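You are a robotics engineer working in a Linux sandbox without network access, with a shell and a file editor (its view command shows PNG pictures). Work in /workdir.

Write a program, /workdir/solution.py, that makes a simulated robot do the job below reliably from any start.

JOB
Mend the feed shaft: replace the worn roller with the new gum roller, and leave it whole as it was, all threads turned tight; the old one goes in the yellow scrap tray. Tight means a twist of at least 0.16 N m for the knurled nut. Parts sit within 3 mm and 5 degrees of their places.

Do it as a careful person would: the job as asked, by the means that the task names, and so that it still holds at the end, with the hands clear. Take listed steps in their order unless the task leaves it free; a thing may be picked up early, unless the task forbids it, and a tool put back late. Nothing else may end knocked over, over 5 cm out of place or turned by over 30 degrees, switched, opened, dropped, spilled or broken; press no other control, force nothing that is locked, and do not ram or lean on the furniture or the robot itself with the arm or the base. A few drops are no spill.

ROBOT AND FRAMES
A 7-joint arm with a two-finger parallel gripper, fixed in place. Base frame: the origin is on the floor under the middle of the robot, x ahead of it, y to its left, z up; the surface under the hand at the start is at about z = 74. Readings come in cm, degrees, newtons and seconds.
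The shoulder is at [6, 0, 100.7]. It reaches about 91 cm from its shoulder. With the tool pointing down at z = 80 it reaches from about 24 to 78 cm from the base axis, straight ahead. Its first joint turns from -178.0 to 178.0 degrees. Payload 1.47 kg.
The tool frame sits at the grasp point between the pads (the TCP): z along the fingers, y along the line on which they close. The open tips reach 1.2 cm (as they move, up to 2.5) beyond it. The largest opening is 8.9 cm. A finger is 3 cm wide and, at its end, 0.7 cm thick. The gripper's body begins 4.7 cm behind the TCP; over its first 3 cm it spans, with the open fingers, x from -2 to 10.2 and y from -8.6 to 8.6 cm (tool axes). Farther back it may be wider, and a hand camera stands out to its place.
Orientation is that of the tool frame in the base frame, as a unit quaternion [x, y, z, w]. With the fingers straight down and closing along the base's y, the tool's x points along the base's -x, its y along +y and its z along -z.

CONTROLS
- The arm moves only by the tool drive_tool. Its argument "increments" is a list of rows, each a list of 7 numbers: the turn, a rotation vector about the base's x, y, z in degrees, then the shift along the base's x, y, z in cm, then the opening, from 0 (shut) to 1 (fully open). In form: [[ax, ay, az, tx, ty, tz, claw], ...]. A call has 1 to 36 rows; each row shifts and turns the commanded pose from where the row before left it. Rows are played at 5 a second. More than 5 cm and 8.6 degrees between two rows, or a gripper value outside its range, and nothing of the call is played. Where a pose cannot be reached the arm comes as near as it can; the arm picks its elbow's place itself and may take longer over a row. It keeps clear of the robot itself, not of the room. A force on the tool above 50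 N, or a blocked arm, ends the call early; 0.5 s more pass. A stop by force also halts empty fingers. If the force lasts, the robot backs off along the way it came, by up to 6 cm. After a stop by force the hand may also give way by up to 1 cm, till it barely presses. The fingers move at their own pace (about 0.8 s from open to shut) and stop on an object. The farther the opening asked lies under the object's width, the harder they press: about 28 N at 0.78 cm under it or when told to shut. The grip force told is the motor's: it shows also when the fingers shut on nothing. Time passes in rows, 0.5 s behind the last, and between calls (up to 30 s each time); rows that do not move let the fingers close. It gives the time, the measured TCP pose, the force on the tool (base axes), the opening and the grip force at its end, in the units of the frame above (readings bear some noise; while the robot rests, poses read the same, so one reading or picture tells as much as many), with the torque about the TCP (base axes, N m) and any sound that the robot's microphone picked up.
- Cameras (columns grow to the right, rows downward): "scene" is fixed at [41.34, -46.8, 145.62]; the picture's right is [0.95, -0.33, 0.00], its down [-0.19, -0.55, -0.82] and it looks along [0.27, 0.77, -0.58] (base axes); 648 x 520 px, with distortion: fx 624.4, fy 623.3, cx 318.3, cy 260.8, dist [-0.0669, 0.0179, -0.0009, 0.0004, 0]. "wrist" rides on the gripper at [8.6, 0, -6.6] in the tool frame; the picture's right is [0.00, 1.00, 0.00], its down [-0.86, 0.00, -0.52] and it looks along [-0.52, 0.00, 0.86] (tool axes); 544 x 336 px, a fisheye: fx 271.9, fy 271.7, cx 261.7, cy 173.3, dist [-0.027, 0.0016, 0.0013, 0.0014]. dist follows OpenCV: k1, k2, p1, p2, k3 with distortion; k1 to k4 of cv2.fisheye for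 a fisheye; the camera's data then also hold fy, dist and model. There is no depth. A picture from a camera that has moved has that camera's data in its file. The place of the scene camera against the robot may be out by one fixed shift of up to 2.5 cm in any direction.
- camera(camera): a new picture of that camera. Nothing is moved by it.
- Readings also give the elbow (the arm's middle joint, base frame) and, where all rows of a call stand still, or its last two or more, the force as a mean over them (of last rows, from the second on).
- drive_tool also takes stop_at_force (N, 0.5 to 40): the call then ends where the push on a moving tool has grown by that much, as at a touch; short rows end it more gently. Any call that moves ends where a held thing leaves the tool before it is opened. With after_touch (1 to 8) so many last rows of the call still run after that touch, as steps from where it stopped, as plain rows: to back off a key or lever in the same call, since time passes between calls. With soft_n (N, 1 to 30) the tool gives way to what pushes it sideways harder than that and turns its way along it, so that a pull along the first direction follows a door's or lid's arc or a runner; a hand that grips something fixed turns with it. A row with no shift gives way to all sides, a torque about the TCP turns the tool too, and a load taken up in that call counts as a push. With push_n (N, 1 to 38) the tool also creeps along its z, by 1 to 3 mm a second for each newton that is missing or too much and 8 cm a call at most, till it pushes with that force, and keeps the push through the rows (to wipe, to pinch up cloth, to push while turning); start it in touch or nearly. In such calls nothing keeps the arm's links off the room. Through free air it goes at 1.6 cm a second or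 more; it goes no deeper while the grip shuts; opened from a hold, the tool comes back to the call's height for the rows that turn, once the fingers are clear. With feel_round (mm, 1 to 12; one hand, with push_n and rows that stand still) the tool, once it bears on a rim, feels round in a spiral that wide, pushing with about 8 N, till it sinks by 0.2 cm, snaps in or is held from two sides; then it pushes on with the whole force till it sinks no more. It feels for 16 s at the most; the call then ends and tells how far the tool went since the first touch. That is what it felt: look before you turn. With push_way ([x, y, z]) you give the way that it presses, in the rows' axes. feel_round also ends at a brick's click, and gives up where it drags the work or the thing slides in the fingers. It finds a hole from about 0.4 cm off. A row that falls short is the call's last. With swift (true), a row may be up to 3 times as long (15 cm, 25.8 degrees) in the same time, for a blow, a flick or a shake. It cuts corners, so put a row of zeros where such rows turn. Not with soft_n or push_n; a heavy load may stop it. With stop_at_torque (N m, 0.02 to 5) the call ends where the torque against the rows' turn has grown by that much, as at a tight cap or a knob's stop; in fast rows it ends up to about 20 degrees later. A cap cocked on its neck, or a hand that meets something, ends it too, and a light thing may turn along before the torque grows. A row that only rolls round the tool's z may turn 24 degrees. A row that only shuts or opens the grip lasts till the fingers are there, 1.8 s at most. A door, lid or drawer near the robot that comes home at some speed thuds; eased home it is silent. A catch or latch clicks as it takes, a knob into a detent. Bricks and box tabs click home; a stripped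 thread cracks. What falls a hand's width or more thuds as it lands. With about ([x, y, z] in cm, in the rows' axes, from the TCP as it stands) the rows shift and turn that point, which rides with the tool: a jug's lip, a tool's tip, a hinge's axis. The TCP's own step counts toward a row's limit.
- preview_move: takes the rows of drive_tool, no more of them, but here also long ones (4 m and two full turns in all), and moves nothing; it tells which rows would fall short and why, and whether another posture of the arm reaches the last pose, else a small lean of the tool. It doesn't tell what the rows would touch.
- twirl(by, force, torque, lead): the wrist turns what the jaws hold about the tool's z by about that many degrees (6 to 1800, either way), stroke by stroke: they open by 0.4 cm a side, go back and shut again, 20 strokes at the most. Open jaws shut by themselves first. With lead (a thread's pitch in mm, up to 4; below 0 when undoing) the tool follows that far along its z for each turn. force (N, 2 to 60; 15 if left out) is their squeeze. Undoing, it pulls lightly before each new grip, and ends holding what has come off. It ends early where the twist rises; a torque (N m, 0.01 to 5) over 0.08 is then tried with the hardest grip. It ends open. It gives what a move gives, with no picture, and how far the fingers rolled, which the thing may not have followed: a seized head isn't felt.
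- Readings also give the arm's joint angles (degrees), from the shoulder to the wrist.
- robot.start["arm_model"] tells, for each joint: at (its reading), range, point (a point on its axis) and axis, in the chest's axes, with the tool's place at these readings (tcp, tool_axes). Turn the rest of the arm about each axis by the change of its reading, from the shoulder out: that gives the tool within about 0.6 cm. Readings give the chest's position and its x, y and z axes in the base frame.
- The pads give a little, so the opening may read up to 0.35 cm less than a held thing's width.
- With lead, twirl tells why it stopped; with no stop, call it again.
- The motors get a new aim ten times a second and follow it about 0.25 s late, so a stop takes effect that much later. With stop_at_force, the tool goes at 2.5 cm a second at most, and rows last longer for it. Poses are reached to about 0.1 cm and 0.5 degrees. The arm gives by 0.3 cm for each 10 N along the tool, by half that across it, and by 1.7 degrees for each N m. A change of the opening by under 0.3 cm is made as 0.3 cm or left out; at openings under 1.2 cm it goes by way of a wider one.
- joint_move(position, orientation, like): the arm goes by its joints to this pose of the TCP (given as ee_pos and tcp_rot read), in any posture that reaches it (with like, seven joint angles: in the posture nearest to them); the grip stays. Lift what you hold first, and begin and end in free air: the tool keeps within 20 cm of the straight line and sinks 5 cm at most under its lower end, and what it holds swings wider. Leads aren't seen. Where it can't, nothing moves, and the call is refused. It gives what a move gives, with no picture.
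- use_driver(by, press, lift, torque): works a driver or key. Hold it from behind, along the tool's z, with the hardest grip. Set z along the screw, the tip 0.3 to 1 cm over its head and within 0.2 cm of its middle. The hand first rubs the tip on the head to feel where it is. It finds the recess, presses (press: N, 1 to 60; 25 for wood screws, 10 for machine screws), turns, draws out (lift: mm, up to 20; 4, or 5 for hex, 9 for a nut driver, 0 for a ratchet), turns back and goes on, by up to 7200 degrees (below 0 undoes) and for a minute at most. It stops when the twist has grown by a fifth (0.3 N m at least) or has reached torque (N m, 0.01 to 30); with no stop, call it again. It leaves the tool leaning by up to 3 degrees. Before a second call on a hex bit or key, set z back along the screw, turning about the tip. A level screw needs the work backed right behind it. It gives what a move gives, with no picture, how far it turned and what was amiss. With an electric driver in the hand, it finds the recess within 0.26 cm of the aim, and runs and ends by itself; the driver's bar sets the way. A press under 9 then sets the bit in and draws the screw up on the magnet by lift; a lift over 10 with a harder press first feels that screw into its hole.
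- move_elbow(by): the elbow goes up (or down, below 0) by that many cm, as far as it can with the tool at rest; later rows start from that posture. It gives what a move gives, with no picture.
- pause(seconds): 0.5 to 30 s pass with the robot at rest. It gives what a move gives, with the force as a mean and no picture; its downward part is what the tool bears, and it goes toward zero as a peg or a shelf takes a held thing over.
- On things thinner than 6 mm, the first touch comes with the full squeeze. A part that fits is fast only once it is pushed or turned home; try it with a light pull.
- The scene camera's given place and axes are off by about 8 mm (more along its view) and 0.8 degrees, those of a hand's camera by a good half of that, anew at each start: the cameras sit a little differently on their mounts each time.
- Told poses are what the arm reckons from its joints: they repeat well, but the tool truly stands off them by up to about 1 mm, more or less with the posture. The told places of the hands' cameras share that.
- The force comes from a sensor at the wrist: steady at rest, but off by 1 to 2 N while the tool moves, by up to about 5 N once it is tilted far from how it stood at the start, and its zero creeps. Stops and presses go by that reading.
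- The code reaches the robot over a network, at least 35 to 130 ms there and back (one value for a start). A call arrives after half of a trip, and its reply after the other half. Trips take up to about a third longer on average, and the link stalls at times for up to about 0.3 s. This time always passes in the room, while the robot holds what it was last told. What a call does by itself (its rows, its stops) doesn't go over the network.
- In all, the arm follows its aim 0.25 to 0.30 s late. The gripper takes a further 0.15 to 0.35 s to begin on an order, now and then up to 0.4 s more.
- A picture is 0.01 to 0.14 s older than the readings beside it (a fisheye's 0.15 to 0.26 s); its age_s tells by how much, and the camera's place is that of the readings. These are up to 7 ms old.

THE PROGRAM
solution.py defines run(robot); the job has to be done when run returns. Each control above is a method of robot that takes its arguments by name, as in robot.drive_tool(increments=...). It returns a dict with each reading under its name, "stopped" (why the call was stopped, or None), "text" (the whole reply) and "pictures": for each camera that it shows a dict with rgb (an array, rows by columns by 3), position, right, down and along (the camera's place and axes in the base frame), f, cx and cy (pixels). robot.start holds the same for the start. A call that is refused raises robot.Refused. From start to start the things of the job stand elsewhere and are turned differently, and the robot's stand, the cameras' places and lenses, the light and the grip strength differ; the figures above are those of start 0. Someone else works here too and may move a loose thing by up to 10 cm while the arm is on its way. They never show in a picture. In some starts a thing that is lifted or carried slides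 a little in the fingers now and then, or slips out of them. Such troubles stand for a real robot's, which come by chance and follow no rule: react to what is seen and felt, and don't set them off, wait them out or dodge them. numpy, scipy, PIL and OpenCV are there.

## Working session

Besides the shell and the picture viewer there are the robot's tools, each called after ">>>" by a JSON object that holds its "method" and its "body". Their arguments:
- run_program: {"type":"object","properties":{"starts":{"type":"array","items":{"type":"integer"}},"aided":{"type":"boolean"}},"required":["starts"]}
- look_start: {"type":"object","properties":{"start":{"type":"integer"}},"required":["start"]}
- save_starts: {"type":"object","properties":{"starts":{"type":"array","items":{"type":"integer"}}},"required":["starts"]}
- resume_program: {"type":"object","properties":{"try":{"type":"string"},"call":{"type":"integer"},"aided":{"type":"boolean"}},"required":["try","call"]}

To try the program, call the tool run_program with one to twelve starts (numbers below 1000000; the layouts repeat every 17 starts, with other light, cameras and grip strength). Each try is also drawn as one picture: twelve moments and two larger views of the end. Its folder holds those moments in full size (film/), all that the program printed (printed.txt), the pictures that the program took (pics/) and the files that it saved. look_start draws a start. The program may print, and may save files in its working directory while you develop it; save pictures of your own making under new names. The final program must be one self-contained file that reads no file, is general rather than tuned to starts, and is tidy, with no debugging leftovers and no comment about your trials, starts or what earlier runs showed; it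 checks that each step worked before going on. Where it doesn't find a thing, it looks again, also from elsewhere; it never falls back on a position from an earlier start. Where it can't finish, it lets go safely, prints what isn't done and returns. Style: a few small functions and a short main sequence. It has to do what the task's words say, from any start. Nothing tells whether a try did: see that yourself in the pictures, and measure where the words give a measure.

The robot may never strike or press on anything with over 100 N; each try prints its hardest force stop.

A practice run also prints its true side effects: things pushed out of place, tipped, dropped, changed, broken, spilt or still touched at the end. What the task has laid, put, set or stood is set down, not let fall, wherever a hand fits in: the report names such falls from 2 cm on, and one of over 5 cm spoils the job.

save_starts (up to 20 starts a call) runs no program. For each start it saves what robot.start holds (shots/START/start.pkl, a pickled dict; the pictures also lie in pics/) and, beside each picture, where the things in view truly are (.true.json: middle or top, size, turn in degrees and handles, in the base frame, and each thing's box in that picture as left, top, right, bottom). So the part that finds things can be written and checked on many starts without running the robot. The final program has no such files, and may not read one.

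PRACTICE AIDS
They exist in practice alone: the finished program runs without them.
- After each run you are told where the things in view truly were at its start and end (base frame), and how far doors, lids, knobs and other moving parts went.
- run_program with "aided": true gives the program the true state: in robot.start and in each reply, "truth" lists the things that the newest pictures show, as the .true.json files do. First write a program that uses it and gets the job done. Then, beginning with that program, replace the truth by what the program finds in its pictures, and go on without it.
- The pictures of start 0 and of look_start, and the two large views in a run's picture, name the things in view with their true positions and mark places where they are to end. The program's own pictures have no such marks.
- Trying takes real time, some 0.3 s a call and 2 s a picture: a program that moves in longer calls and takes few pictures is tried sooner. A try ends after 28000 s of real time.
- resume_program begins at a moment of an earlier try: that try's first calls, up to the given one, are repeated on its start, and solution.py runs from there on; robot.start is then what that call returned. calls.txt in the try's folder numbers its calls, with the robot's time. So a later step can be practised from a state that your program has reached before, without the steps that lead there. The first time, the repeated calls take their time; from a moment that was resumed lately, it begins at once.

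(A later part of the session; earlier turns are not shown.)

>>> {"method": "run_program", "body": {"starts": [34,35,36,37,38,39,40,42,43,46], "aided": true}}

```text
start 34: the program ran to its end; ended at 926 s after 427 calls; force stops 0; side effects: none; picture: runs/017_start34/film.png
truly, at the start (base frame, cm): shaft bearing middle [66.0, 20.0, 78.5], turned -90.0 degrees; brass spacer middle [66.0, 20.0, 79.9], turned -90.0 degrees; gum roller middle [56.4, 22.4, 75.4], turned -96.0 degrees; grooved pulley middle [66.0, 20.0, 84.4], turned -90.0 degrees; gum roller middle [66.0, 20.0, 86.7], turned -90.0 degrees; shaft bearing middle [66.0, 20.0, 88.6], turned -90.0 degrees; timing pulley middle [66.0, 20.0, 90.2], turned -90.0 degrees; knurled nut middle [66.0, 20.0, 92.0], turned -90.0 degrees; worn roller middle [66.0, 20.0, 82.1], turned -90.0 degrees; yellow scrap tray top [67.0, 46.0, 74.4], turned -90.0 degrees
truly, at the end (base frame, cm): shaft bearing middle [66.0, 20.0, 78.5], turned -90.0 degrees; brass spacer middle [66.0, 20.0, 79.9], turned -90.0 degrees; gum roller middle [60.9, 19.9, 76.0], turned -152.0 degrees; grooved pulley middle [43.5, 18.6, 74.9], turned -83.0 degrees; gum roller middle [62.9, 0.5, 75.4], turned -108.0 degrees; shaft bearing middle [52.5, 3.5, 74.5], turned -104.0 degrees; timing pulley middle [69.0, 8.1, 75.0], turned -101.0 degrees; knurled nut middle [60.0, 8.1, 74.7], turned 82.0 degrees; worn roller middle [66.9, 45.4, 75.8], turned -71.0 degrees; yellow scrap tray top [67.1, 46.0, 74.4], turned -90.0 degrees; scrap tray middle [67.1, 46.0, 75.7], turned -90.0 degrees
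Trouble: INJECTED plate new roller.
Trouble: the arm cannot reach a pose.
Trouble: the arm cannot reach a pose.
Trouble: the arm cannot reach a pose.
Trouble: the arm cannot reach a pose.
Trouble: the arm cannot reach a pose.
Trouble: the arm cannot reach a pose.
Stopped: the new roller could not be handled. Not done: thread_on new roller; thread_on grooved pulley; thread_on gum roller; thread_on bearing; thread_on timing pulley; screw_on knurled nut

start 35: the program ran to its end; ended at 716 s after 325 calls; force stops 0; side effects: none; picture: runs/017_start35/film.png
truly, at the start (base frame, cm): shaft bearing middle [61.0, 0.0, 78.5], turned -90.0 degrees; brass spacer middle [61.0, 0.0, 79.9], turned -90.0 degrees; gum roller middle [69.4, 10.5, 75.4], turned -114.0 degrees; grooved pulley middle [61.0, 0.0, 84.4], turned -90.0 degrees; gum roller middle [61.0, 0.0, 86.7], turned -90.0 degrees; shaft bearing middle [61.0, 0.0, 88.6], turned -90.0 degrees; timing pulley middle [61.0, 0.0, 90.2], turned -90.0 degrees; knurled nut middle [61.0, 0.0, 92.0], turned -90.0 degrees; worn roller middle [61.0, 0.0, 82.1], turned -90.0 degrees; yellow scrap tray top [62.0, 26.0, 74.4], turned -90.0 degrees
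truly, at the end (base frame, cm): shaft bearing middle [61.0, 0.0, 78.5], turned -90.0 degrees; brass spacer middle [61.0, 0.0, 79.9], turned -90.0 degrees; gum roller middle [64.3, -11.6, 76.3], turned -110.0 degrees; grooved pulley middle [46.1, -12.0, 74.9], turned -107.0 degrees; gum roller middle [43.1, -1.5, 75.4], turned -93.0 degrees; shaft bearing middle [50.7, 4.4, 74.5], turned -85.0 degrees; timing pulley middle [55.1, -12.1, 75.0], turned -104.0 degrees; knurled nut middle [50.4, -4.6, 74.7], turned 75.0 degrees; worn roller middle [62.4, 25.5, 75.8], turned -66.0 degrees; yellow scrap tray top [62.1, 26.0, 74.4], turned -90.0 degrees; leaflet middle [86.5, 6.8, 87.3], turned -89.0 degrees
Trouble: INJECTED rim new roller.
Trouble: the new roller was not found.
Trouble: the new roller was not found.
Trouble: the new roller was not found.
Trouble: the arm cannot reach a pose.
Trouble: the new roller was not found.
Trouble: the new roller was not found.
Stopped: the new roller could not be handled. Not done: thread_on new roller; thread_on grooved pulley; thread_on gum roller; thread_on bearing; thread_on timing pulley; screw_on knurled nut

start 36: the program ran to its end; ended at 703 s after 291 calls; force stops 0; side effects: none; picture: runs/017_start36/film.png
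truly, at the start (base frame, cm): shaft bearing middle [66.0, -5.0, 78.5], turned -90.0 degrees; brass spacer middle [66.0, -5.0, 79.9], turned -90.0 degrees; gum roller middle [65.6, -17.5, 75.4], turned -48.0 degrees; grooved pulley middle [66.0, -5.0, 84.4], turned -90.0 degrees; gum roller middle [66.0, -5.0, 86.7], turned -90.0 degrees; shaft bearing middle [66.0, -5.0, 88.6], turned -90.0 degrees; timing pulley middle [66.0, -5.0, 90.2], turned -90.0 degrees; knurled nut middle [66.0, -5.0, 92.0], turned -90.0 degrees; worn roller middle [66.0, -5.0, 82.1], turned -90.0 degrees; yellow scrap tray top [67.0, 21.0, 74.4], turned -90.0 degrees
truly, at the end (base frame, cm): shaft bearing middle [66.0, -5.0, 78.5], turned -91.0 degrees; brass spacer middle [66.0, -5.0, 79.9], turned -91.0 degrees; gum roller middle [66.0, -5.0, 82.1], turned -38.0 degrees; grooved pulley middle [67.9, 26.9, 75.3], turned 58.0 degrees; gum roller middle [48.0, -5.1, 75.4], turned -92.0 degrees; shaft bearing middle [51.0, -15.5, 74.5], turned -104.0 degrees; timing pulley middle [55.5, 1.0, 75.0], turned -84.0 degrees; knurled nut middle [55.6, -8.0, 74.7], turned 89.0 degrees; worn roller middle [67.6, 21.9, 75.8], turned -62.0 degrees; yellow scrap tray top [67.5, 22.0, 74.4], turned -88.0 degrees; scrap tray middle [67.5, 22.0, 75.7], turned -88.0 degrees
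Trouble: INJECTED rim new roller.
Trouble: the fingers missed the grooved pulley.
Trouble: INJECTED tray grooved pulley.
Trouble: the hand met something on its way to the grooved pulley.
Trouble: the hand met something on its way to the grooved pulley.
Trouble: the hand met something on its way to the grooved pulley.
Trouble: the hand met something on its way to the grooved pulley.
Trouble: the hand met something on its way to the grooved pulley.
Stopped: the grooved pulley could not be handled. Not done: thread_on grooved pulley; thread_on gum roller; thread_on bearing; thread_on timing pulley; screw_on knurled nut

start 37: the program ran to its end; ended at 1518 s after 787 calls; force stops 0; side effects: none; picture: runs/017_start37/film.png
truly, at the start (base frame, cm): shaft bearing middle [43.2, -50.2, 78.5], turned -135.0 degrees; brass spacer middle [43.2, -50.2, 79.9], turned -135.0 degrees; gum roller middle [31.1, -42.4, 75.4], turned 149.0 degrees; grooved pulley middle [43.2, -50.2, 84.4], turned -135.0 degrees; gum roller middle [43.2, -50.2, 86.7], turned -135.0 degrees; shaft bearing middle [43.2, -50.2, 88.6], turned -135.0 degrees; timing pulley middle [43.2, -50.2, 90.2], turned -135.0 degrees; knurled nut middle [43.2, -50.2, 92.0], turned -135.0 degrees; worn roller middle [43.2, -50.2, 82.1], turned -135.0 degrees; yellow scrap tray top [62.2, -32.5, 74.4], turned -135.0 degrees
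truly, at the end (base frame, cm): shaft bearing middle [43.1, -50.2, 78.5], turned -138.0 degrees; brass spacer middle [43.1, -50.2, 79.9], turned -138.0 degrees; gum roller middle [43.2, -50.2, 82.1], turned -135.0 degrees; grooved pulley middle [43.1, -50.2, 84.4], turned 107.0 degrees; gum roller middle [43.2, -50.2, 86.7], turned -139.0 degrees; shaft bearing middle [32.3, -53.2, 74.5], turned 60.0 degrees; timing pulley middle [31.2, -41.3, 75.0], turned -19.0 degrees; knurled nut middle [42.6, -38.6, 74.7], turned 117.0 degrees; worn roller middle [61.8, -32.6, 75.8], turned -113.0 degrees; yellow scrap tray top [62.3, -32.5, 74.4], turned -135.0 degrees
Trouble: INJECTED tip new roller.
Trouble: the fingers missed the new roller.
Trouble: INJECTED rim grooved pulley.
Trouble: INJECTED tip bearing.
Trouble: the fingers missed the bearing.
Trouble: the fingers missed the bearing.
Trouble: the fingers missed the bearing.
Trouble: the fingers missed the bearing.
Trouble: the fingers missed the bearing.
Trouble: the fingers missed the bearing.
Stopped: the bearing could not be handled. Not done: thread_on bearing; thread_on timing pulley; screw_on knurled nut

start 38: the program ran to its end; ended at 521 s after 213 calls; force stops 0; side effects: none; picture: runs/017_start38/film.png
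truly, at the start (base frame, cm): shaft bearing middle [66.0, -20.0, 78.5], turned -90.0 degrees; brass spacer middle [66.0, -20.0, 79.9], turned -90.0 degrees; gum roller middle [57.8, -35.4, 75.4], turned 129.0 degrees; grooved pulley middle [66.0, -20.0, 84.4], turned -90.0 degrees; gum roller middle [66.0, -20.0, 86.7], turned -90.0 degrees; shaft bearing middle [66.0, -20.0, 88.6], turned -90.0 degrees; timing pulley middle [66.0, -20.0, 90.2], turned -90.0 degrees; knurled nut middle [66.0, -20.0, 92.0], turned -90.0 degrees; worn roller middle [66.0, -20.0, 82.1], turned -90.0 degrees; yellow scrap tray top [67.0, 6.0, 74.4], turned -90.0 degrees
truly, at the end (base frame, cm): shaft bearing middle [66.0, -20.0, 78.5], turned -90.0 degrees; brass spacer middle [66.0, -20.0, 79.9], turned -90.0 degrees; gum roller middle [67.2, 11.0, 75.8], turned 174.0 degrees; grooved pulley middle [46.6, -9.5, 74.9], turned -85.0 degrees; gum roller middle [46.5, -27.5, 75.4], turned -106.0 degrees; shaft bearing middle [48.0, -18.6, 74.5], turned -96.0 degrees; timing pulley middle [55.5, -12.4, 75.0], turned -86.0 degrees; knurled nut middle [55.4, -21.4, 74.7], turned 76.0 degrees; worn roller middle [66.6, 6.1, 75.8], turned -67.0 degrees; yellow scrap tray top [67.1, 6.5, 74.4], turned -91.0 degrees; scrap tray middle [67.1, 6.5, 75.7], turned -91.0 degrees
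Trouble: INJECTED tray new roller.
Trouble: the hand met something on its way to the new roller.
Trouble: the hand met something on its way to the new roller.
Trouble: the hand met something on its way to the new roller.
Trouble: the hand met something on its way to the new roller.
Trouble: the hand met something on its way to the new roller.
Trouble: the hand met something on its way to the new roller.
Stopped: the new roller could not be handled. Not done: thread_on new roller; thread_on grooved pulley; thread_on gum roller; thread_on bearing; thread_on timing pulley; screw_on knurled nut

start 39: the program ran to its end; ended at 506 s after 212 calls; force stops 0; side effects: none; picture: runs/017_start39/film.png
truly, at the start (base frame, cm): shaft bearing middle [66.0, -20.0, 78.5], turned -90.0 degrees; brass spacer middle [66.0, -20.0, 79.9], turned -90.0 degrees; gum roller middle [53.2, -37.9, 75.4], turned 67.0 degrees; grooved pulley middle [66.0, -20.0, 84.4], turned -90.0 degrees; gum roller middle [66.0, -20.0, 86.7], turned -90.0 degrees; shaft bearing middle [66.0, -20.0, 88.6], turned -90.0 degrees; timing pulley middle [66.0, -20.0, 90.2], turned -90.0 degrees; knurled nut middle [66.0, -20.0, 92.0], turned -90.0 degrees; worn roller middle [66.0, -20.0, 82.1], turned -90.0 degrees; yellow scrap tray top [67.0, 6.0, 74.4], turned -90.0 degrees
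truly, at the end (base frame, cm): shaft bearing middle [66.0, -20.0, 78.5], turned -90.0 degrees; brass spacer middle [66.0, -20.0, 79.9], turned -90.0 degrees; gum roller middle [53.2, -37.9, 75.4], turned 67.0 degrees; grooved pulley middle [66.0, -20.0, 84.4], turned -90.0 degrees; gum roller middle [66.0, -20.0, 86.7], turned -90.0 degrees; shaft bearing middle [66.0, -20.0, 88.6], turned -90.0 degrees; timing pulley middle [66.0, -20.0, 90.2], turned -90.0 degrees; knurled nut middle [75.8, -14.0, 74.7], turned 12.0 degrees; worn roller middle [66.0, -20.0, 82.1], turned -90.0 degrees; yellow scrap tray top [67.0, 6.2, 74.4], turned -90.0 degrees
Trouble: the knurled nut is not properly in the fingers.
Trouble: the knurled nut was not found.
Trouble: the knurled nut was not found.
Trouble: the knurled nut was not found.
Trouble: the knurled nut was not found.
Trouble: the knurled nut was not found.
Trouble: the knurled nut was not found.
Stopped: the knurled nut could not be handled. Not done: park knurled nut; park timing pulley; park bearing; park gum roller; park grooved pulley; scrap worn roller; thread_on new roller; thread_on grooved pulley; thread_on gum roller; thread_on bearing; thread_on timing pulley; screw_on knurled nut

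start 40: the program ran to its end; ended at 952 s after 588 calls; force stops 0; side effects: none; picture: runs/017_start40/film.png
truly, at the start (base frame, cm): shaft bearing middle [50.2, -43.1, 78.5], turned -135.0 degrees; brass spacer middle [50.2, -43.1, 79.9], turned -135.0 degrees; gum roller middle [37.2, -47.7, 75.4], turned 174.0 degrees; grooved pulley middle [50.2, -43.1, 84.4], turned -135.0 degrees; gum roller middle [50.2, -43.1, 86.7], turned -135.0 degrees; shaft bearing middle [50.2, -43.1, 88.6], turned -135.0 degrees; timing pulley middle [50.2, -43.1, 90.2], turned -135.0 degrees; knurled nut middle [50.2, -43.1, 92.0], turned -135.0 degrees; worn roller middle [50.2, -43.1, 82.1], turned -135.0 degrees; yellow scrap tray top [69.3, -25.4, 74.4], turned -135.0 degrees
truly, at the end (base frame, cm): shaft bearing middle [50.2, -43.1, 78.5], turned -135.0 degrees; brass spacer middle [50.2, -43.1, 79.9], turned -135.0 degrees; gum roller middle [50.2, -43.1, 82.1], turned -39.0 degrees; grooved pulley middle [50.2, -43.1, 84.4], turned -167.0 degrees; gum roller middle [46.7, -39.4, 76.0], turned -156.0 degrees; shaft bearing middle [48.8, -31.2, 74.5], turned -127.0 degrees; timing pulley middle [32.2, -35.7, 75.0], turned -145.0 degrees; knurled nut middle [41.1, -35.7, 74.7], turned 34.0 degrees; worn roller middle [68.7, -26.0, 75.8], turned -114.0 degrees; yellow scrap tray top [69.3, -25.4, 74.4], turned -135.0 degrees; scrap tray middle [69.3, -25.4, 75.7], turned -135.0 degrees
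Trouble: the fingers missed the new roller.
Trouble: INJECTED tip new roller.
Trouble: INJECTED tip grooved pulley.
Trouble: INJECTED plate gum roller.
Trouble: the gum roller was not seen lying still.
Trouble: the gum roller was not seen lying still.
Trouble: the gum roller was not seen lying still.
Trouble: the gum roller was not seen lying still.
Trouble: the gum roller was not seen lying still.
Trouble: the gum roller was not seen lying still.
Stopped: the gum roller could not be handled. Not done: thread_on gum roller; thread_on bearing; thread_on timing pulley; screw_on knurled nut

start 42: the program ran to its end; ended at 974 s after 468 calls; force stops 0; side effects: none; picture: runs/017_start42/film.png
truly, at the start (base frame, cm): shaft bearing middle [71.0, 0.0, 78.5], turned -90.0 degrees; brass spacer middle [71.0, 0.0, 79.9], turned -90.0 degrees; gum roller middle [81.1, -5.7, 75.4], turned -70.0 degrees; grooved pulley middle [71.0, 0.0, 84.4], turned -90.0 degrees; gum roller middle [71.0, 0.0, 86.7], turned -90.0 degrees; shaft bearing middle [71.0, 0.0, 88.6], turned -90.0 degrees; timing pulley middle [71.0, 0.0, 90.2], turned -90.0 degrees; knurled nut middle [71.0, 0.0, 92.0], turned -90.0 degrees; worn roller middle [71.0, 0.0, 82.1], turned -90.0 degrees; yellow scrap tray top [72.0, 26.0, 74.4], turned -90.0 degrees
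truly, at the end (base frame, cm): shaft bearing middle [71.0, 0.0, 78.5], turned -90.0 degrees; brass spacer middle [71.0, 0.0, 79.9], turned -90.0 degrees; gum roller middle [71.0, 0.0, 82.1], turned -66.0 degrees; grooved pulley middle [53.6, -10.4, 75.9], turned 102.0 degrees; gum roller middle [52.9, -1.5, 75.4], turned -92.0 degrees; shaft bearing middle [62.0, -13.4, 74.5], turned -103.0 degrees; timing pulley middle [60.5, 4.6, 75.0], turned -85.0 degrees; knurled nut middle [60.4, -4.5, 74.7], turned 76.0 degrees; worn roller middle [71.6, 25.6, 75.8], turned -69.0 degrees; yellow scrap tray top [72.0, 26.0, 74.4], turned -90.0 degrees; scrap tray middle [72.0, 26.0, 75.7], turned -90.0 degrees
Trouble: INJECTED rim grooved pulley.
Trouble: the arm cannot reach a pose.
Trouble: the arm cannot reach a pose.
Trouble: the arm cannot reach a pose.
Trouble: the arm cannot reach a pose.
Trouble: the arm cannot reach a pose.
Trouble: the arm cannot reach a pose.
Stopped: the grooved pulley could not be handled. Not done: thread_on grooved pulley; thread_on gum roller; thread_on bearing; thread_on timing pulley; screw_on knurled nut

start 43: the program ran to its end; ended at 1040 s after 509 calls; force stops 0; side effects: none; picture: runs/017_start43/film.png
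truly, at the start (base frame, cm): shaft bearing middle [43.2, -43.1, 78.5], turned -135.0 degrees; brass spacer middle [43.2, -43.1, 79.9], turned -135.0 degrees; gum roller middle [30.8, -38.5, 75.4], turned -90.0 degrees; grooved pulley middle [43.2, -43.1, 84.4], turned -135.0 degrees; gum roller middle [43.2, -43.1, 86.7], turned -135.0 degrees; shaft bearing middle [43.2, -43.1, 88.6], turned -135.0 degrees; timing pulley middle [43.2, -43.1, 90.2], turned -135.0 degrees; knurled nut middle [43.2, -43.1, 92.0], turned -135.0 degrees; worn roller middle [43.2, -43.1, 82.1], turned -135.0 degrees; yellow scrap tray top [62.2, -25.4, 74.4], turned -135.0 degrees
truly, at the end (base frame, cm): shaft bearing middle [43.2, -43.1, 78.5], turned -135.0 degrees; brass spacer middle [43.2, -43.1, 79.9], turned -135.0 degrees; gum roller middle [43.1, -43.1, 82.1], turned -104.0 degrees; grooved pulley middle [46.1, -40.4, 76.9], turned 108.0 degrees; gum roller middle [23.7, -49.0, 75.4], turned -156.0 degrees; shaft bearing middle [34.3, -25.1, 74.5], turned -125.0 degrees; timing pulley middle [32.7, -50.7, 75.0], turned -148.0 degrees; knurled nut middle [38.7, -32.6, 74.7], turned 53.0 degrees; worn roller middle [61.8, -25.4, 75.8], turned -110.0 degrees; yellow scrap tray top [62.3, -25.5, 74.4], turned -135.0 degrees
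Trouble: INJECTED rim new roller.
Trouble: the fingers missed the new roller.
Trouble: INJECTED plate grooved pulley.
Trouble: the grooved pulley was not found.
Trouble: the grooved pulley was not found.
Trouble: the grooved pulley was not found.
Trouble: the grooved pulley was not found.
Trouble: the grooved pulley was not found.
Trouble: the grooved pulley was not found.
Stopped: the grooved pulley could not be handled. Not done: thread_on grooved pulley; thread_on gum roller; thread_on bearing; thread_on timing pulley; screw_on knurled nut

start 46: the program ran to its end; ended at 549 s after 215 calls; force stops 0; side effects: none; picture: runs/017_start46/film.png
truly, at the start (base frame, cm): shaft bearing middle [60.8, 39.6, 78.5], turned -45.0 degrees; brass spacer middle [60.8, 39.6, 79.9], turned -45.0 degrees; gum roller middle [52.4, 26.0, 75.4], turned 166.0 degrees; grooved pulley middle [60.8, 39.6, 84.4], turned -45.0 degrees; gum roller middle [60.8, 39.6, 86.7], turned -45.0 degrees; shaft bearing middle [60.8, 39.6, 88.6], turned -45.0 degrees; timing pulley middle [60.8, 39.6, 90.2], turned -45.0 degrees; knurled nut middle [60.8, 39.6, 92.0], turned -45.0 degrees; worn roller middle [60.8, 39.6, 82.1], turned -45.0 degrees; yellow scrap tray top [43.1, 58.7, 74.4], turned -45.0 degrees; scrap tray middle [43.1, 58.7, 75.7], turned -45.0 degrees
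truly, at the end (base frame, cm): shaft bearing middle [60.8, 39.6, 78.5], turned -45.0 degrees; brass spacer middle [60.8, 39.6, 79.9], turned -45.0 degrees; gum roller middle [39.8, 62.7, 75.8], turned -163.0 degrees; grooved pulley middle [41.5, 30.7, 74.9], turned -40.0 degrees; gum roller middle [49.0, 44.1, 75.4], turned -35.0 degrees; shaft bearing middle [65.5, 20.1, 74.5], turned -62.0 degrees; timing pulley middle [49.0, 35.1, 75.0], turned -41.0 degrees; knurled nut middle [62.5, 27.5, 74.7], turned 126.0 degrees; worn roller middle [42.9, 58.5, 75.8], turned -26.0 degrees; yellow scrap tray top [42.8, 59.3, 74.4], turned -46.0 degrees; scrap tray middle [42.8, 59.3, 75.7], turned -46.0 degrees
Trouble: INJECTED tray new roller.
Trouble: the hand met something on its way to the new roller.
Trouble: the hand met something on its way to the new roller.
Trouble: the hand met something on its way to the new roller.
Trouble: the hand met something on its way to the new roller.
Trouble: the hand met something on its way to the new roller.
Trouble: the hand met something on its way to the new roller.
Stopped: the new roller could not be handled. Not done: thread_on new roller; thread_on grooved pulley; thread_on gum roller; thread_on bearing; thread_on timing pulley; screw_on knurled nut
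```

```bash
cd /workdir; wc -l dev/program.py; sed -n 1,430p dev/program.py
```

```text
841 dev/program.py
"""Mend the feed shaft: strip it, scrap the worn roller, rebuild it with the new one, tighten the nut.

Lengths are in cm and angles in degrees. A hand pose is given by three things: the place of the
"foot" (the middle of the underside of the part that is held or about to be held), the "swing"
of the hand about the vertical, counted from the outward direction, and the "tilt" of the fingers.
"""
from collections import namedtuple
from dataclasses import dataclass

import cv2
import numpy as np
from scipy.optimize import least_squares
from scipy.spatial.transform import Rotation

TABLE = 74.0
PLATE = TABLE + 1.0         # top of the plate under the shaft
TIP = TABLE + 18.9          # top of the shaft
TRAVEL = TIP + 1.7          # height at which the foot crosses the bench
SHOULDER = np.array([6.0, 0.0, 100.7])
UP = np.array([0.0, 0.0, 1.0])
SWING = 45                  # usual swing: it keeps the last joint away from its ends
NUT_TORQUE = 0.25
PITCH_MM = 1.5
THREAD_START = TIP - 0.8    # underside of the nut when it rests on the first thread

# The part's axis crosses the fingertips at tool x = inset, at `rise` over its underside.
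# Parts low on the shaft need tilted fingers, so that the shaft passes behind the palm.
Grip = namedtuple('Grip', 'tilt inset rise')
TOP_DOWN = Grip(0, 0, 0.2)
Patch = namedtuple('Patch', 'middle length breadth azimuth outline')
TIP_RINGS = [(0.43, 0), (1.56, -0.2)]
ROLLER_RINGS = [(0.62, 0), (1.2, 0), (2.3, -0.2)]


class Trouble(Exception):
    """A step did not work."""


@dataclass(eq=False)
class Part:
    name: str
    width: float
    height: float
    seat: float             # its underside when it sits on the shaft
    grip: Grip
    rings: list             # circles seen on its top face: (radius, height against the top)
    red: bool = False
    foot: np.ndarray = None     # where it was last seen or put; None in the hand or when lost
    on_shaft: bool = True


def make_parts():
    """The parts on the shaft from the nut down to the worn roller, and the new roller."""
    roller_tilted = Grip(35, 0.3, 1.0)
    return [
        Part('knurled nut', 3.2, 1.4, TABLE + 17.3, TOP_DOWN, [(0.54, 0), (1.56, 0)]),
        Part('timing pulley', 4.2, 2.0, TABLE + 15.2, TOP_DOWN, [(0.62, 0), (2.1, 0)]),
        Part('bearing', 3.2, 1.1, TABLE + 14.1, TOP_DOWN, [(0.62, 0), (0.92, 0), (1.34, 0), (1.6, 0)]),
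        Part('gum roller', 4.6, 2.8, TABLE + 11.3, Grip(0, 0, 1.0), ROLLER_RINGS, red=True),
        Part('grooved pulley', 3.7, 1.8, TABLE + 9.5, Grip(35, 1.0, 0.5), [(0.62, 0), (1.85, 0)]),
        Part('worn roller', 4.6, 2.8, TABLE + 6.7, roller_tilted, ROLLER_RINGS),
        Part('new roller', 4.6, 2.8, TABLE + 6.7, roller_tilted, ROLLER_RINGS, red=True, on_shaft=False),
    ]


# ---------------------------------------------------------------- geometry

def at(point, z):
    return np.array([point[0], point[1], z], float)


def apart(a, b):
    """Horizontal distance between points."""
    return np.linalg.norm(np.asarray(a)[..., :2] - np.asarray(b)[..., :2], axis=-1)


def heading(point):
    return np.degrees(np.arctan2(point[1] - SHOULDER[1], point[0] - SHOULDER[0]))


def beside(point, inward, left):
    """The point shifted toward the robot and to its left."""
    return point + Rotation.from_euler('z', heading(point), degrees=True).apply([-inward, left, 0])


def hand_rotation(azimuth, tilt):
    return Rotation.from_euler('ZY', [azimuth, 180 - tilt], degrees=True)


def spare_grip(tilt):
    """A grip that only has to shift a part about on the bench."""
    return Grip(tilt, tilt / 45, 0.6)


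def foot_offset(part, grip):
    """The foot of a gripped part in the tool frame."""
    fingertip = np.sqrt(5.5 ** 2 - (part.width / 2 - 0.9) ** 2) - 3.0
    return [grip.inset, 0, fingertip] + hand_rotation(0, grip.tilt).inv().apply(-grip.rise * UP)


def hand_pose(foot, swing, tilt, offset):
    rotation = hand_rotation(heading(foot) + swing, tilt)
    return foot - rotation.apply(offset), rotation


def reachable(tcp, rotation):
    x, y, z = rotation.inv().apply(tcp - SHOULDER)
    return 25 < np.hypot(np.hypot(x, y) - 7.6, z - 24.7) < 64.2


def grid(centre, half, step):
    ticks = np.arange(-round(half / step), round(half / step) + 1) * step
    x, y = np.meshgrid(ticks, ticks, indexing='ij')
    return np.dstack([x, y, 0 * x]) + centre


def best_place(places, scores):
    return places.reshape(-1, 3)[scores.argmax()], float(scores.max())


# ---------------------------------------------------------------- pictures

def project(pic, points):
    """Pixel columns and rows of points given in the base frame."""
    axes = np.c_[pic['right'], pic['down'], pic['along']]
    x, y, z = np.moveaxis((points - pic['position']) @ axes, -1, 0)
    k = pic['dist']
    if pic['model'] == 'fisheye':
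        r = np.hypot(x, y) + 1e-9
        angle = np.arctan2(r, z)
        u, v = np.array([x, y]) / r * angle * np.polyval([*k[3::-1], 1], angle ** 2)
    else:
        x, y = np.clip(np.array([x, y]) / np.maximum(z, 1e-3), -1, 1)
        u, v = np.array([x, y]) * np.polyval([k[4], k[1], k[0], 1], x * x + y * y)
    return np.array([pic['f'] * u + pic['cx'], pic['fy'] * v + pic['cy']])


def corrected(pic, error):
    """The picture with its camera shifted by error[:3] and turned by error[3:], in its own axes."""
    axes = np.c_[pic['right'], pic['down'], pic['along']]
    right, down, along = (axes @ Rotation.from_rotvec(error[3:], degrees=True).as_matrix()).T
    return dict(pic, position=pic['position'] + axes @ error[:3], right=right, down=down, along=along)


def in_view(pic, points):
    pixels = project(pic, points).T
    return bool(np.all((pixels > 3) & (pixels + 4 < pic['rgb'].shape[1::-1])))


def colours(pic, points):
    """The colours seen at a 2-D array of points; near black outside the picture."""
    rgb = cv2.remap(np.float32(pic['rgb']), *np.float32(project(pic, points)), cv2.INTER_CUBIC)
    return np.maximum(rgb, 0) + 8


def is_red(rgb):
    return rgb[..., 0] > 1.6 * rgb[..., 1:].max(axis=-1)


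def is_yellow(rgb):
    r, g, b = np.moveaxis(rgb, -1, 0)
    return (g > 1.75 * b) & (r > 0.85 * g) & (r < 1.6 * g)


def blueness(rgb):
    return np.log(rgb[..., 2] / rgb[..., 0])


def ring_scores(pic, rings, centre, span, step):
    """For a level grid of places: how well the picture's edges follow the rings laid round each."""
    places, total = grid(centre, span, step), 0
    for radius, height in rings:
        offsets = grid([0, 0, 0], radius + 0.3, step) @ [1, 1j, 0]
        band = np.exp(-0.5 * ((abs(offsets) - radius) / max(step, 0.06)) ** 2)
        radial = band / band.sum() * np.exp(2j * np.angle(offsets))
        margin = len(radial) // 2
        view = colours(pic, grid(centre + height * UP, (len(places) // 2 + margin) * step, step))
        view = cv2.GaussianBlur(np.sqrt(view), (0, 0), max(0.05 / step, 0.7))
        gx, gy = np.gradient(view, step, axis=(0, 1))
        edges = ((gx + 1j * gy) ** 2).sum(axis=2)
        near = np.ones((2 * round(0.12 / step) + 1,) * 2)
        edges /= cv2.dilate(np.float32(abs(edges)), near) + 30
        for half in (np.real, np.imag):
            score = cv2.filter2D(np.float32(half(edges)), -1, np.float32(half(radial)))
            total = total + score[margin:-margin, margin:-margin] / len(rings)
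    return places, total


def refine(pic, rings, centre):
    """The exact middle of rings whose place is roughly known."""
    return best_place(*ring_scores(pic, rings, centre, 0.2, 0.025))[0]


def find_tip(pic, centre, span):
    """Place and score of the shaft's tip: a light dot in the even, dark face of the nut."""
    places = grid(at(centre, TIP), span + 1.5, 0.05)
    light = np.log(colours(pic, places).mean(axis=2))
    radius = apart(grid([0, 0, 0], 1.3, 0.05), [0, 0])
    dot, face = np.exp(-0.5 * (radius / 0.25) ** 2), abs(radius - 0.95) < 0.3

    def mean(image, weights):
        return cv2.filter2D(image, -1, np.float32(weights / weights.sum()))

    level = mean(light, face)
    spread = np.sqrt(np.maximum(mean(light ** 2, face) - level ** 2, 0))
    scores = np.minimum(mean(light, dot) - level, 0.5) - 1.5 * spread
    return best_place(places, np.where(apart(places, centre) < span, scores, -1))


def find_level(pic, part, axis, low, high):
    """Height and score of the part's underside, for a part known to lie on a vertical axis."""
    levels = np.arange(low, high, 0.1)
    scores = [ring_scores(pic, part.rings, at(axis, z + part.height), 0.05, 0.05)[1].max() for z in levels]
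    return levels[np.argmax(scores)], max(scores)


def find_stack(pic):
    """Place and score of the best match to the full shaft: dark nut, red roller, brown roller."""
    places = grid([55, 0, TABLE], 70, 0.5)
    toward = (pic['position'] - places) * [1, 1, 0]
    toward /= np.linalg.norm(toward, axis=2, keepdims=True) + 1e-9

    def side(radius, height, across):
        return np.array([colours(pic, places + np.sqrt(max(radius ** 2 - s * s, 0)) * toward
                                 + s * np.cross(toward, UP) + height * UP) for s in across])

    red = np.mean([is_red(side(2.3, h, (-1.6, 0, 1.6))) for h in (12.2, 13.2)], axis=(0, 1))
    narrow = np.mean(~is_red(side(0, 12.7, (-3.2, 3.2))), axis=0)
    dark = np.mean(side(1.6, 18, (-0.8, 0, 0.8)).max(axis=-1) < 0.6 * np.median(pic['rgb']), axis=0)
    worn = side(2.3, 7.8, (-0.8, 0.8))
    brown = np.mean(~is_red(worn) & (blueness(worn) < 0), axis=0)
    return best_place(places, cv2.blur(red * narrow * (1 + dark) * (1 + brown) / 4, (3, 3)))


def largest_patch(mask, places):
    """The rectangle round the largest patch of a mask over a grid of places, or None."""
    mask = cv2.morphologyEx(np.uint8(mask), cv2.MORPH_OPEN, np.ones((3, 3)))
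    outlines = cv2.findContours(mask, cv2.RETR_EXTERNAL, cv2.CHAIN_APPROX_SIMPLE)[0]
    if not outlines:
        return None
    columns, rows = max(outlines, key=cv2.contourArea)[:, 0].T
    outline = places[rows, columns]
    middle, sides, angle = cv2.minAreaRect(np.float32(outline[:, :2]).copy())
    return Patch(at(middle, TABLE), max(sides), min(sides), angle + 90 * (sides[1] > sides[0]), outline)


def find_tray(pic, centre):
    """The yellow tray, or None if it is not wholly in view."""
    places = grid(at(centre, TABLE + 1.7), 50, 0.25)
    tray = largest_patch(is_yellow(colours(pic, places)), places)
    if tray and 13.5 < tray.length < 20 and 9.5 < tray.breadth < 16 and in_view(pic, tray.outline):
        return tray
    return None


def over_tray(pic, spot):
    """Whether a place lies well inside the tray, at the height of its floor and of its rim."""
    square = grid(spot, 3, 0.2)
    views = [is_yellow(colours(pic, square + height * UP)) for height in (0, 2.5)]
    return all(view[apart(square, spot) < 3].mean() > 0.9 for view in views)


def bare_places(pics, places):
    """Which places of a grid show the colour of the bench or of the tray in any of the pictures."""
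    views = [np.float32(cv2.medianBlur(np.uint8(np.minimum(colours(pic, places), 255)), 3)) for pic in pics]
    blue = np.max([blueness(view) for view in views], axis=0)
    bare = (blue > np.percentile(blue, 80) - 0.25) | np.any([is_yellow(view) for view in views], axis=0)
    return cv2.medianBlur(np.uint8(bare), 5)


# ---------------------------------------------------------------- the arm

class Arm:
    """Moves the foot point, keeps the latest readings and watches the part in the fingers."""

    def __init__(self, robot):
        self.robot = robot
        self.state = robot.start
        self.offset = np.zeros(3)
        self.claw = 1.0
        self.held = None
        self.camera_error = np.zeros(6)

    @property
    def tcp(self):
        return np.array(self.state['ee_pos'], float)

    @property
    def rotation(self):
        return Rotation.from_quat(self.state['tcp_rot'])

    @property
    def foot(self):
        return self.tcp + self.rotation.apply(self.offset)

    @property
    def gap(self):
        return self.state['gripper_width']

    @property
    def gripping(self):
        return self.claw == 0 and self.gap > 1.8

    def angles(self):
        """Azimuth and tilt of the hand; the last joint tells which full turn the azimuth is in."""
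        x_axis, y_axis, z_axis = self.rotation.as_matrix().T
        rough = heading(self.tcp) + 180 - self.state['joint angles'][6]
        azimuth = np.degrees(np.arctan2(-y_axis[0], y_axis[1]))
        return rough + (azimuth - rough + 180) % 360 - 180, np.degrees(np.arctan2(-x_axis[2], -z_axis[2]))

    def look(self):
        return corrected(self.robot.camera(camera='wrist')['pictures']['wrist'], self.camera_error)

    def drive(self, rows, **options):
        """Play rows of turn and shift. Returns why they were stopped, if they were."""
        for first in range(0, len(rows), 36):
            increments = [[*map(float, row), self.claw] for row in rows[first:first + 36]]
            self.state = self.robot.drive_tool(increments=increments, **options)
            if self.held and abs(self.gap - self.held.width) > 0.5:
                raise Trouble(f'the {self.held.name} is not properly in the fingers')
            if self.state['stopped']:
                return self.state['stopped']
        return ''

    def move(self, foot, swing, tilt, within=0.4):
        """Go straight to a pose through free air, and correct until it is reached."""
        tcp, rotation = hand_pose(foot, swing, tilt, self.offset)
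        for attempt in range(4):
            start, end = np.array(self.angles()), np.array([heading(foot) + swing, tilt])
            count = 1 + int(max(np.linalg.norm(tcp - self.tcp) / 4.5, np.linalg.norm(end - start) / 6.5))
            turns = [self.rotation] + [hand_rotation(*a) for a in np.linspace(start, end, count + 1)[1:]]
            rows = [[*(b * a.inv()).as_rotvec(degrees=True), *(tcp - self.tcp) / count]
                    for a, b in zip(turns, turns[1:])]
            if self.drive(rows + [np.zeros(6)]):
                raise Trouble('a move was stopped')
            miss = np.linalg.norm(self.foot - foot)
            if apart(self.foot, foot) < within and miss < 0.4:
                return
            if miss > 1:
                self.state = self.robot.move_elbow(by=30)
        if miss > 0.5:
            raise Trouble('the arm cannot reach a pose')

    def shift_to(self, z, step=4.5, **options):
        """Take the foot straight up or down. Returns why it was stopped, if it was."""
        rise = z - self.foot[2]
        count = 1 + int(abs(rise) / step)
        return self.drive([[0, 0, 0, 0, 0, rise / count]] * count, **options)

    def travel(self, foot, swing, tilt, offset=None):
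        """Go to a pose up, over and down, so as to clear the shaft. Wide swings are made near the robot."""
        if self.foot[2] < TRAVEL - 0.3:
            self.shift_to(TRAVEL)
        if offset is not None:
            self.offset = offset
        old_swing = self.angles()[0] - heading(self.foot)
        if abs(swing - old_swing) > 60:
            near = beside(at(self.foot, TRAVEL + 2), apart(self.foot, SHOULDER) - 54, 0)
            self.move(near, old_swing, 0)
            self.move(near, swing, 0)
        if foot[2] < TRAVEL:
            self.move(at(foot, TRAVEL), swing, tilt)
        self.move(foot, swing, tilt)

    def open(self, gap):
        self.held, self.claw = None, min(gap / 8.9, 1.0)
        self.drive([np.zeros(6)])

    def close(self, part):
        """Grip the part where it stands and note how it sits in the hand."""
        self.claw = 0.0
        self.drive([np.zeros(6)] * 2)
        if abs(self.gap - part.width) > 0.3:
            raise Trouble(f'the fingers missed the {part.name}')
        self.offset = self.rotation.inv().apply(part.foot - self.tcp) * [1, 0, 1]
        self.held, part.foot = part, None

    def twirl(self, nut, by, torque):
        """Turn the nut along its thread. Returns why the turning stopped, if it did."""
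        self.state = self.robot.twirl(by=by, force=25, torque=torque, lead=float(np.sign(by)) * PITCH_MM)
        self.held, self.claw = None, min(self.gap / 8.9, 1.0)
        if self.gap < nut.width - 0.3:
            raise Trouble('the nut is not between the fingers')
        return self.state['stopped'] or ''


# ---------------------------------------------------------------- the bench

class Bench:
    """Where things are, and which places and hand poses are free."""

    def __init__(self, parts, shaft, pics):
        self.parts, self.shaft = parts, shaft
        self.tray = None
        self.places = grid(at(shaft, TABLE), 50, 0.5)
        self.bare = bare_places(pics, self.places)
        self.top = cv2.morphologyEx(self.bare, cv2.MORPH_CLOSE, cv2.getStructuringElement(cv2.MORPH_ELLIPSE, (29, 29)))
        self.blocked = []

    def lookup(self, chart, places):
        """The values of one of the bench's charts at the places of another grid."""
        rows, columns, _ = np.moveaxis(np.float32(places - self.places[0, 0]) / 0.5, -1, 0)
        return cv2.remap(chart, columns.copy(), rows.copy(), cv2.INTER_NEAREST) > 0

    def loose(self, without):
        return [p for p in self.parts if p is not without and p.foot is not None and not p.on_shaft]

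    def columns(self, without):
        """Obstacles as upright columns (x, y, top, radius). Unknown things count as steep mounds."""
        depth = cv2.distanceTransform(1 - self.bare, cv2.DIST_L2, 3)[::3, ::3] * 0.5
        mounds = np.dstack([self.places[::3, ::3, :2], TABLE + 2 * depth, 0 * depth + 0.7])
        rim = [[x, y, 3.4] for x in range(-7, 8) for y in range(-5, 6) if abs(x) == 7 or abs(y) == 5]
        walls = self.tray.middle + Rotation.from_euler('z', self.tray.azimuth, degrees=True).apply(rim)
        return np.vstack([mounds[(depth > 0) & (depth < 14)], [*self.shaft, 2.4], *[[*wall, 0.6] for wall in walls],
                          *[[*at(p.foot, TABLE + 3), p.width / 2] for p in self.loose(without)],
                          *[[*at(place, TABLE + 3), 2.5] for place in self.blocked]])

    @staticmethod
    def hand_balls(part, grip, foot, swing):
        """The hand about a part as balls (x, y, z, radius): tips, knuckles, body and camera."""
        jaw = part.width / 2 + 0.8
        balls = np.array([[0, s * y, z, r] for s in (-1, 1) for y, z, r in
                          ((jaw, 1, 1.4), (jaw + 1.2, -2, 1.8), (jaw + 2, -6, 2.4))]
                         + [[0, 0, -9.5, 5.6], [0, 0, -16, 5.2], [8.6, 0, -7.6, 2.2], [5.5, 0, -10, 1.5]])
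        tcp, rotation = hand_pose(foot, swing, grip.tilt, foot_offset(part, grip))
        return np.c_[tcp + rotation.apply(balls[:, :3]), balls[:, 3]]

    def clearance(self, part, grip, foot, swing, columns):
        """Least gap between the hand and the obstacles; very negative for a pose out of reach."""
        poses = [hand_pose(at(foot, z), swing, grip.tilt, foot_offset(part, grip)) for z in (TABLE, TRAVEL)]
```

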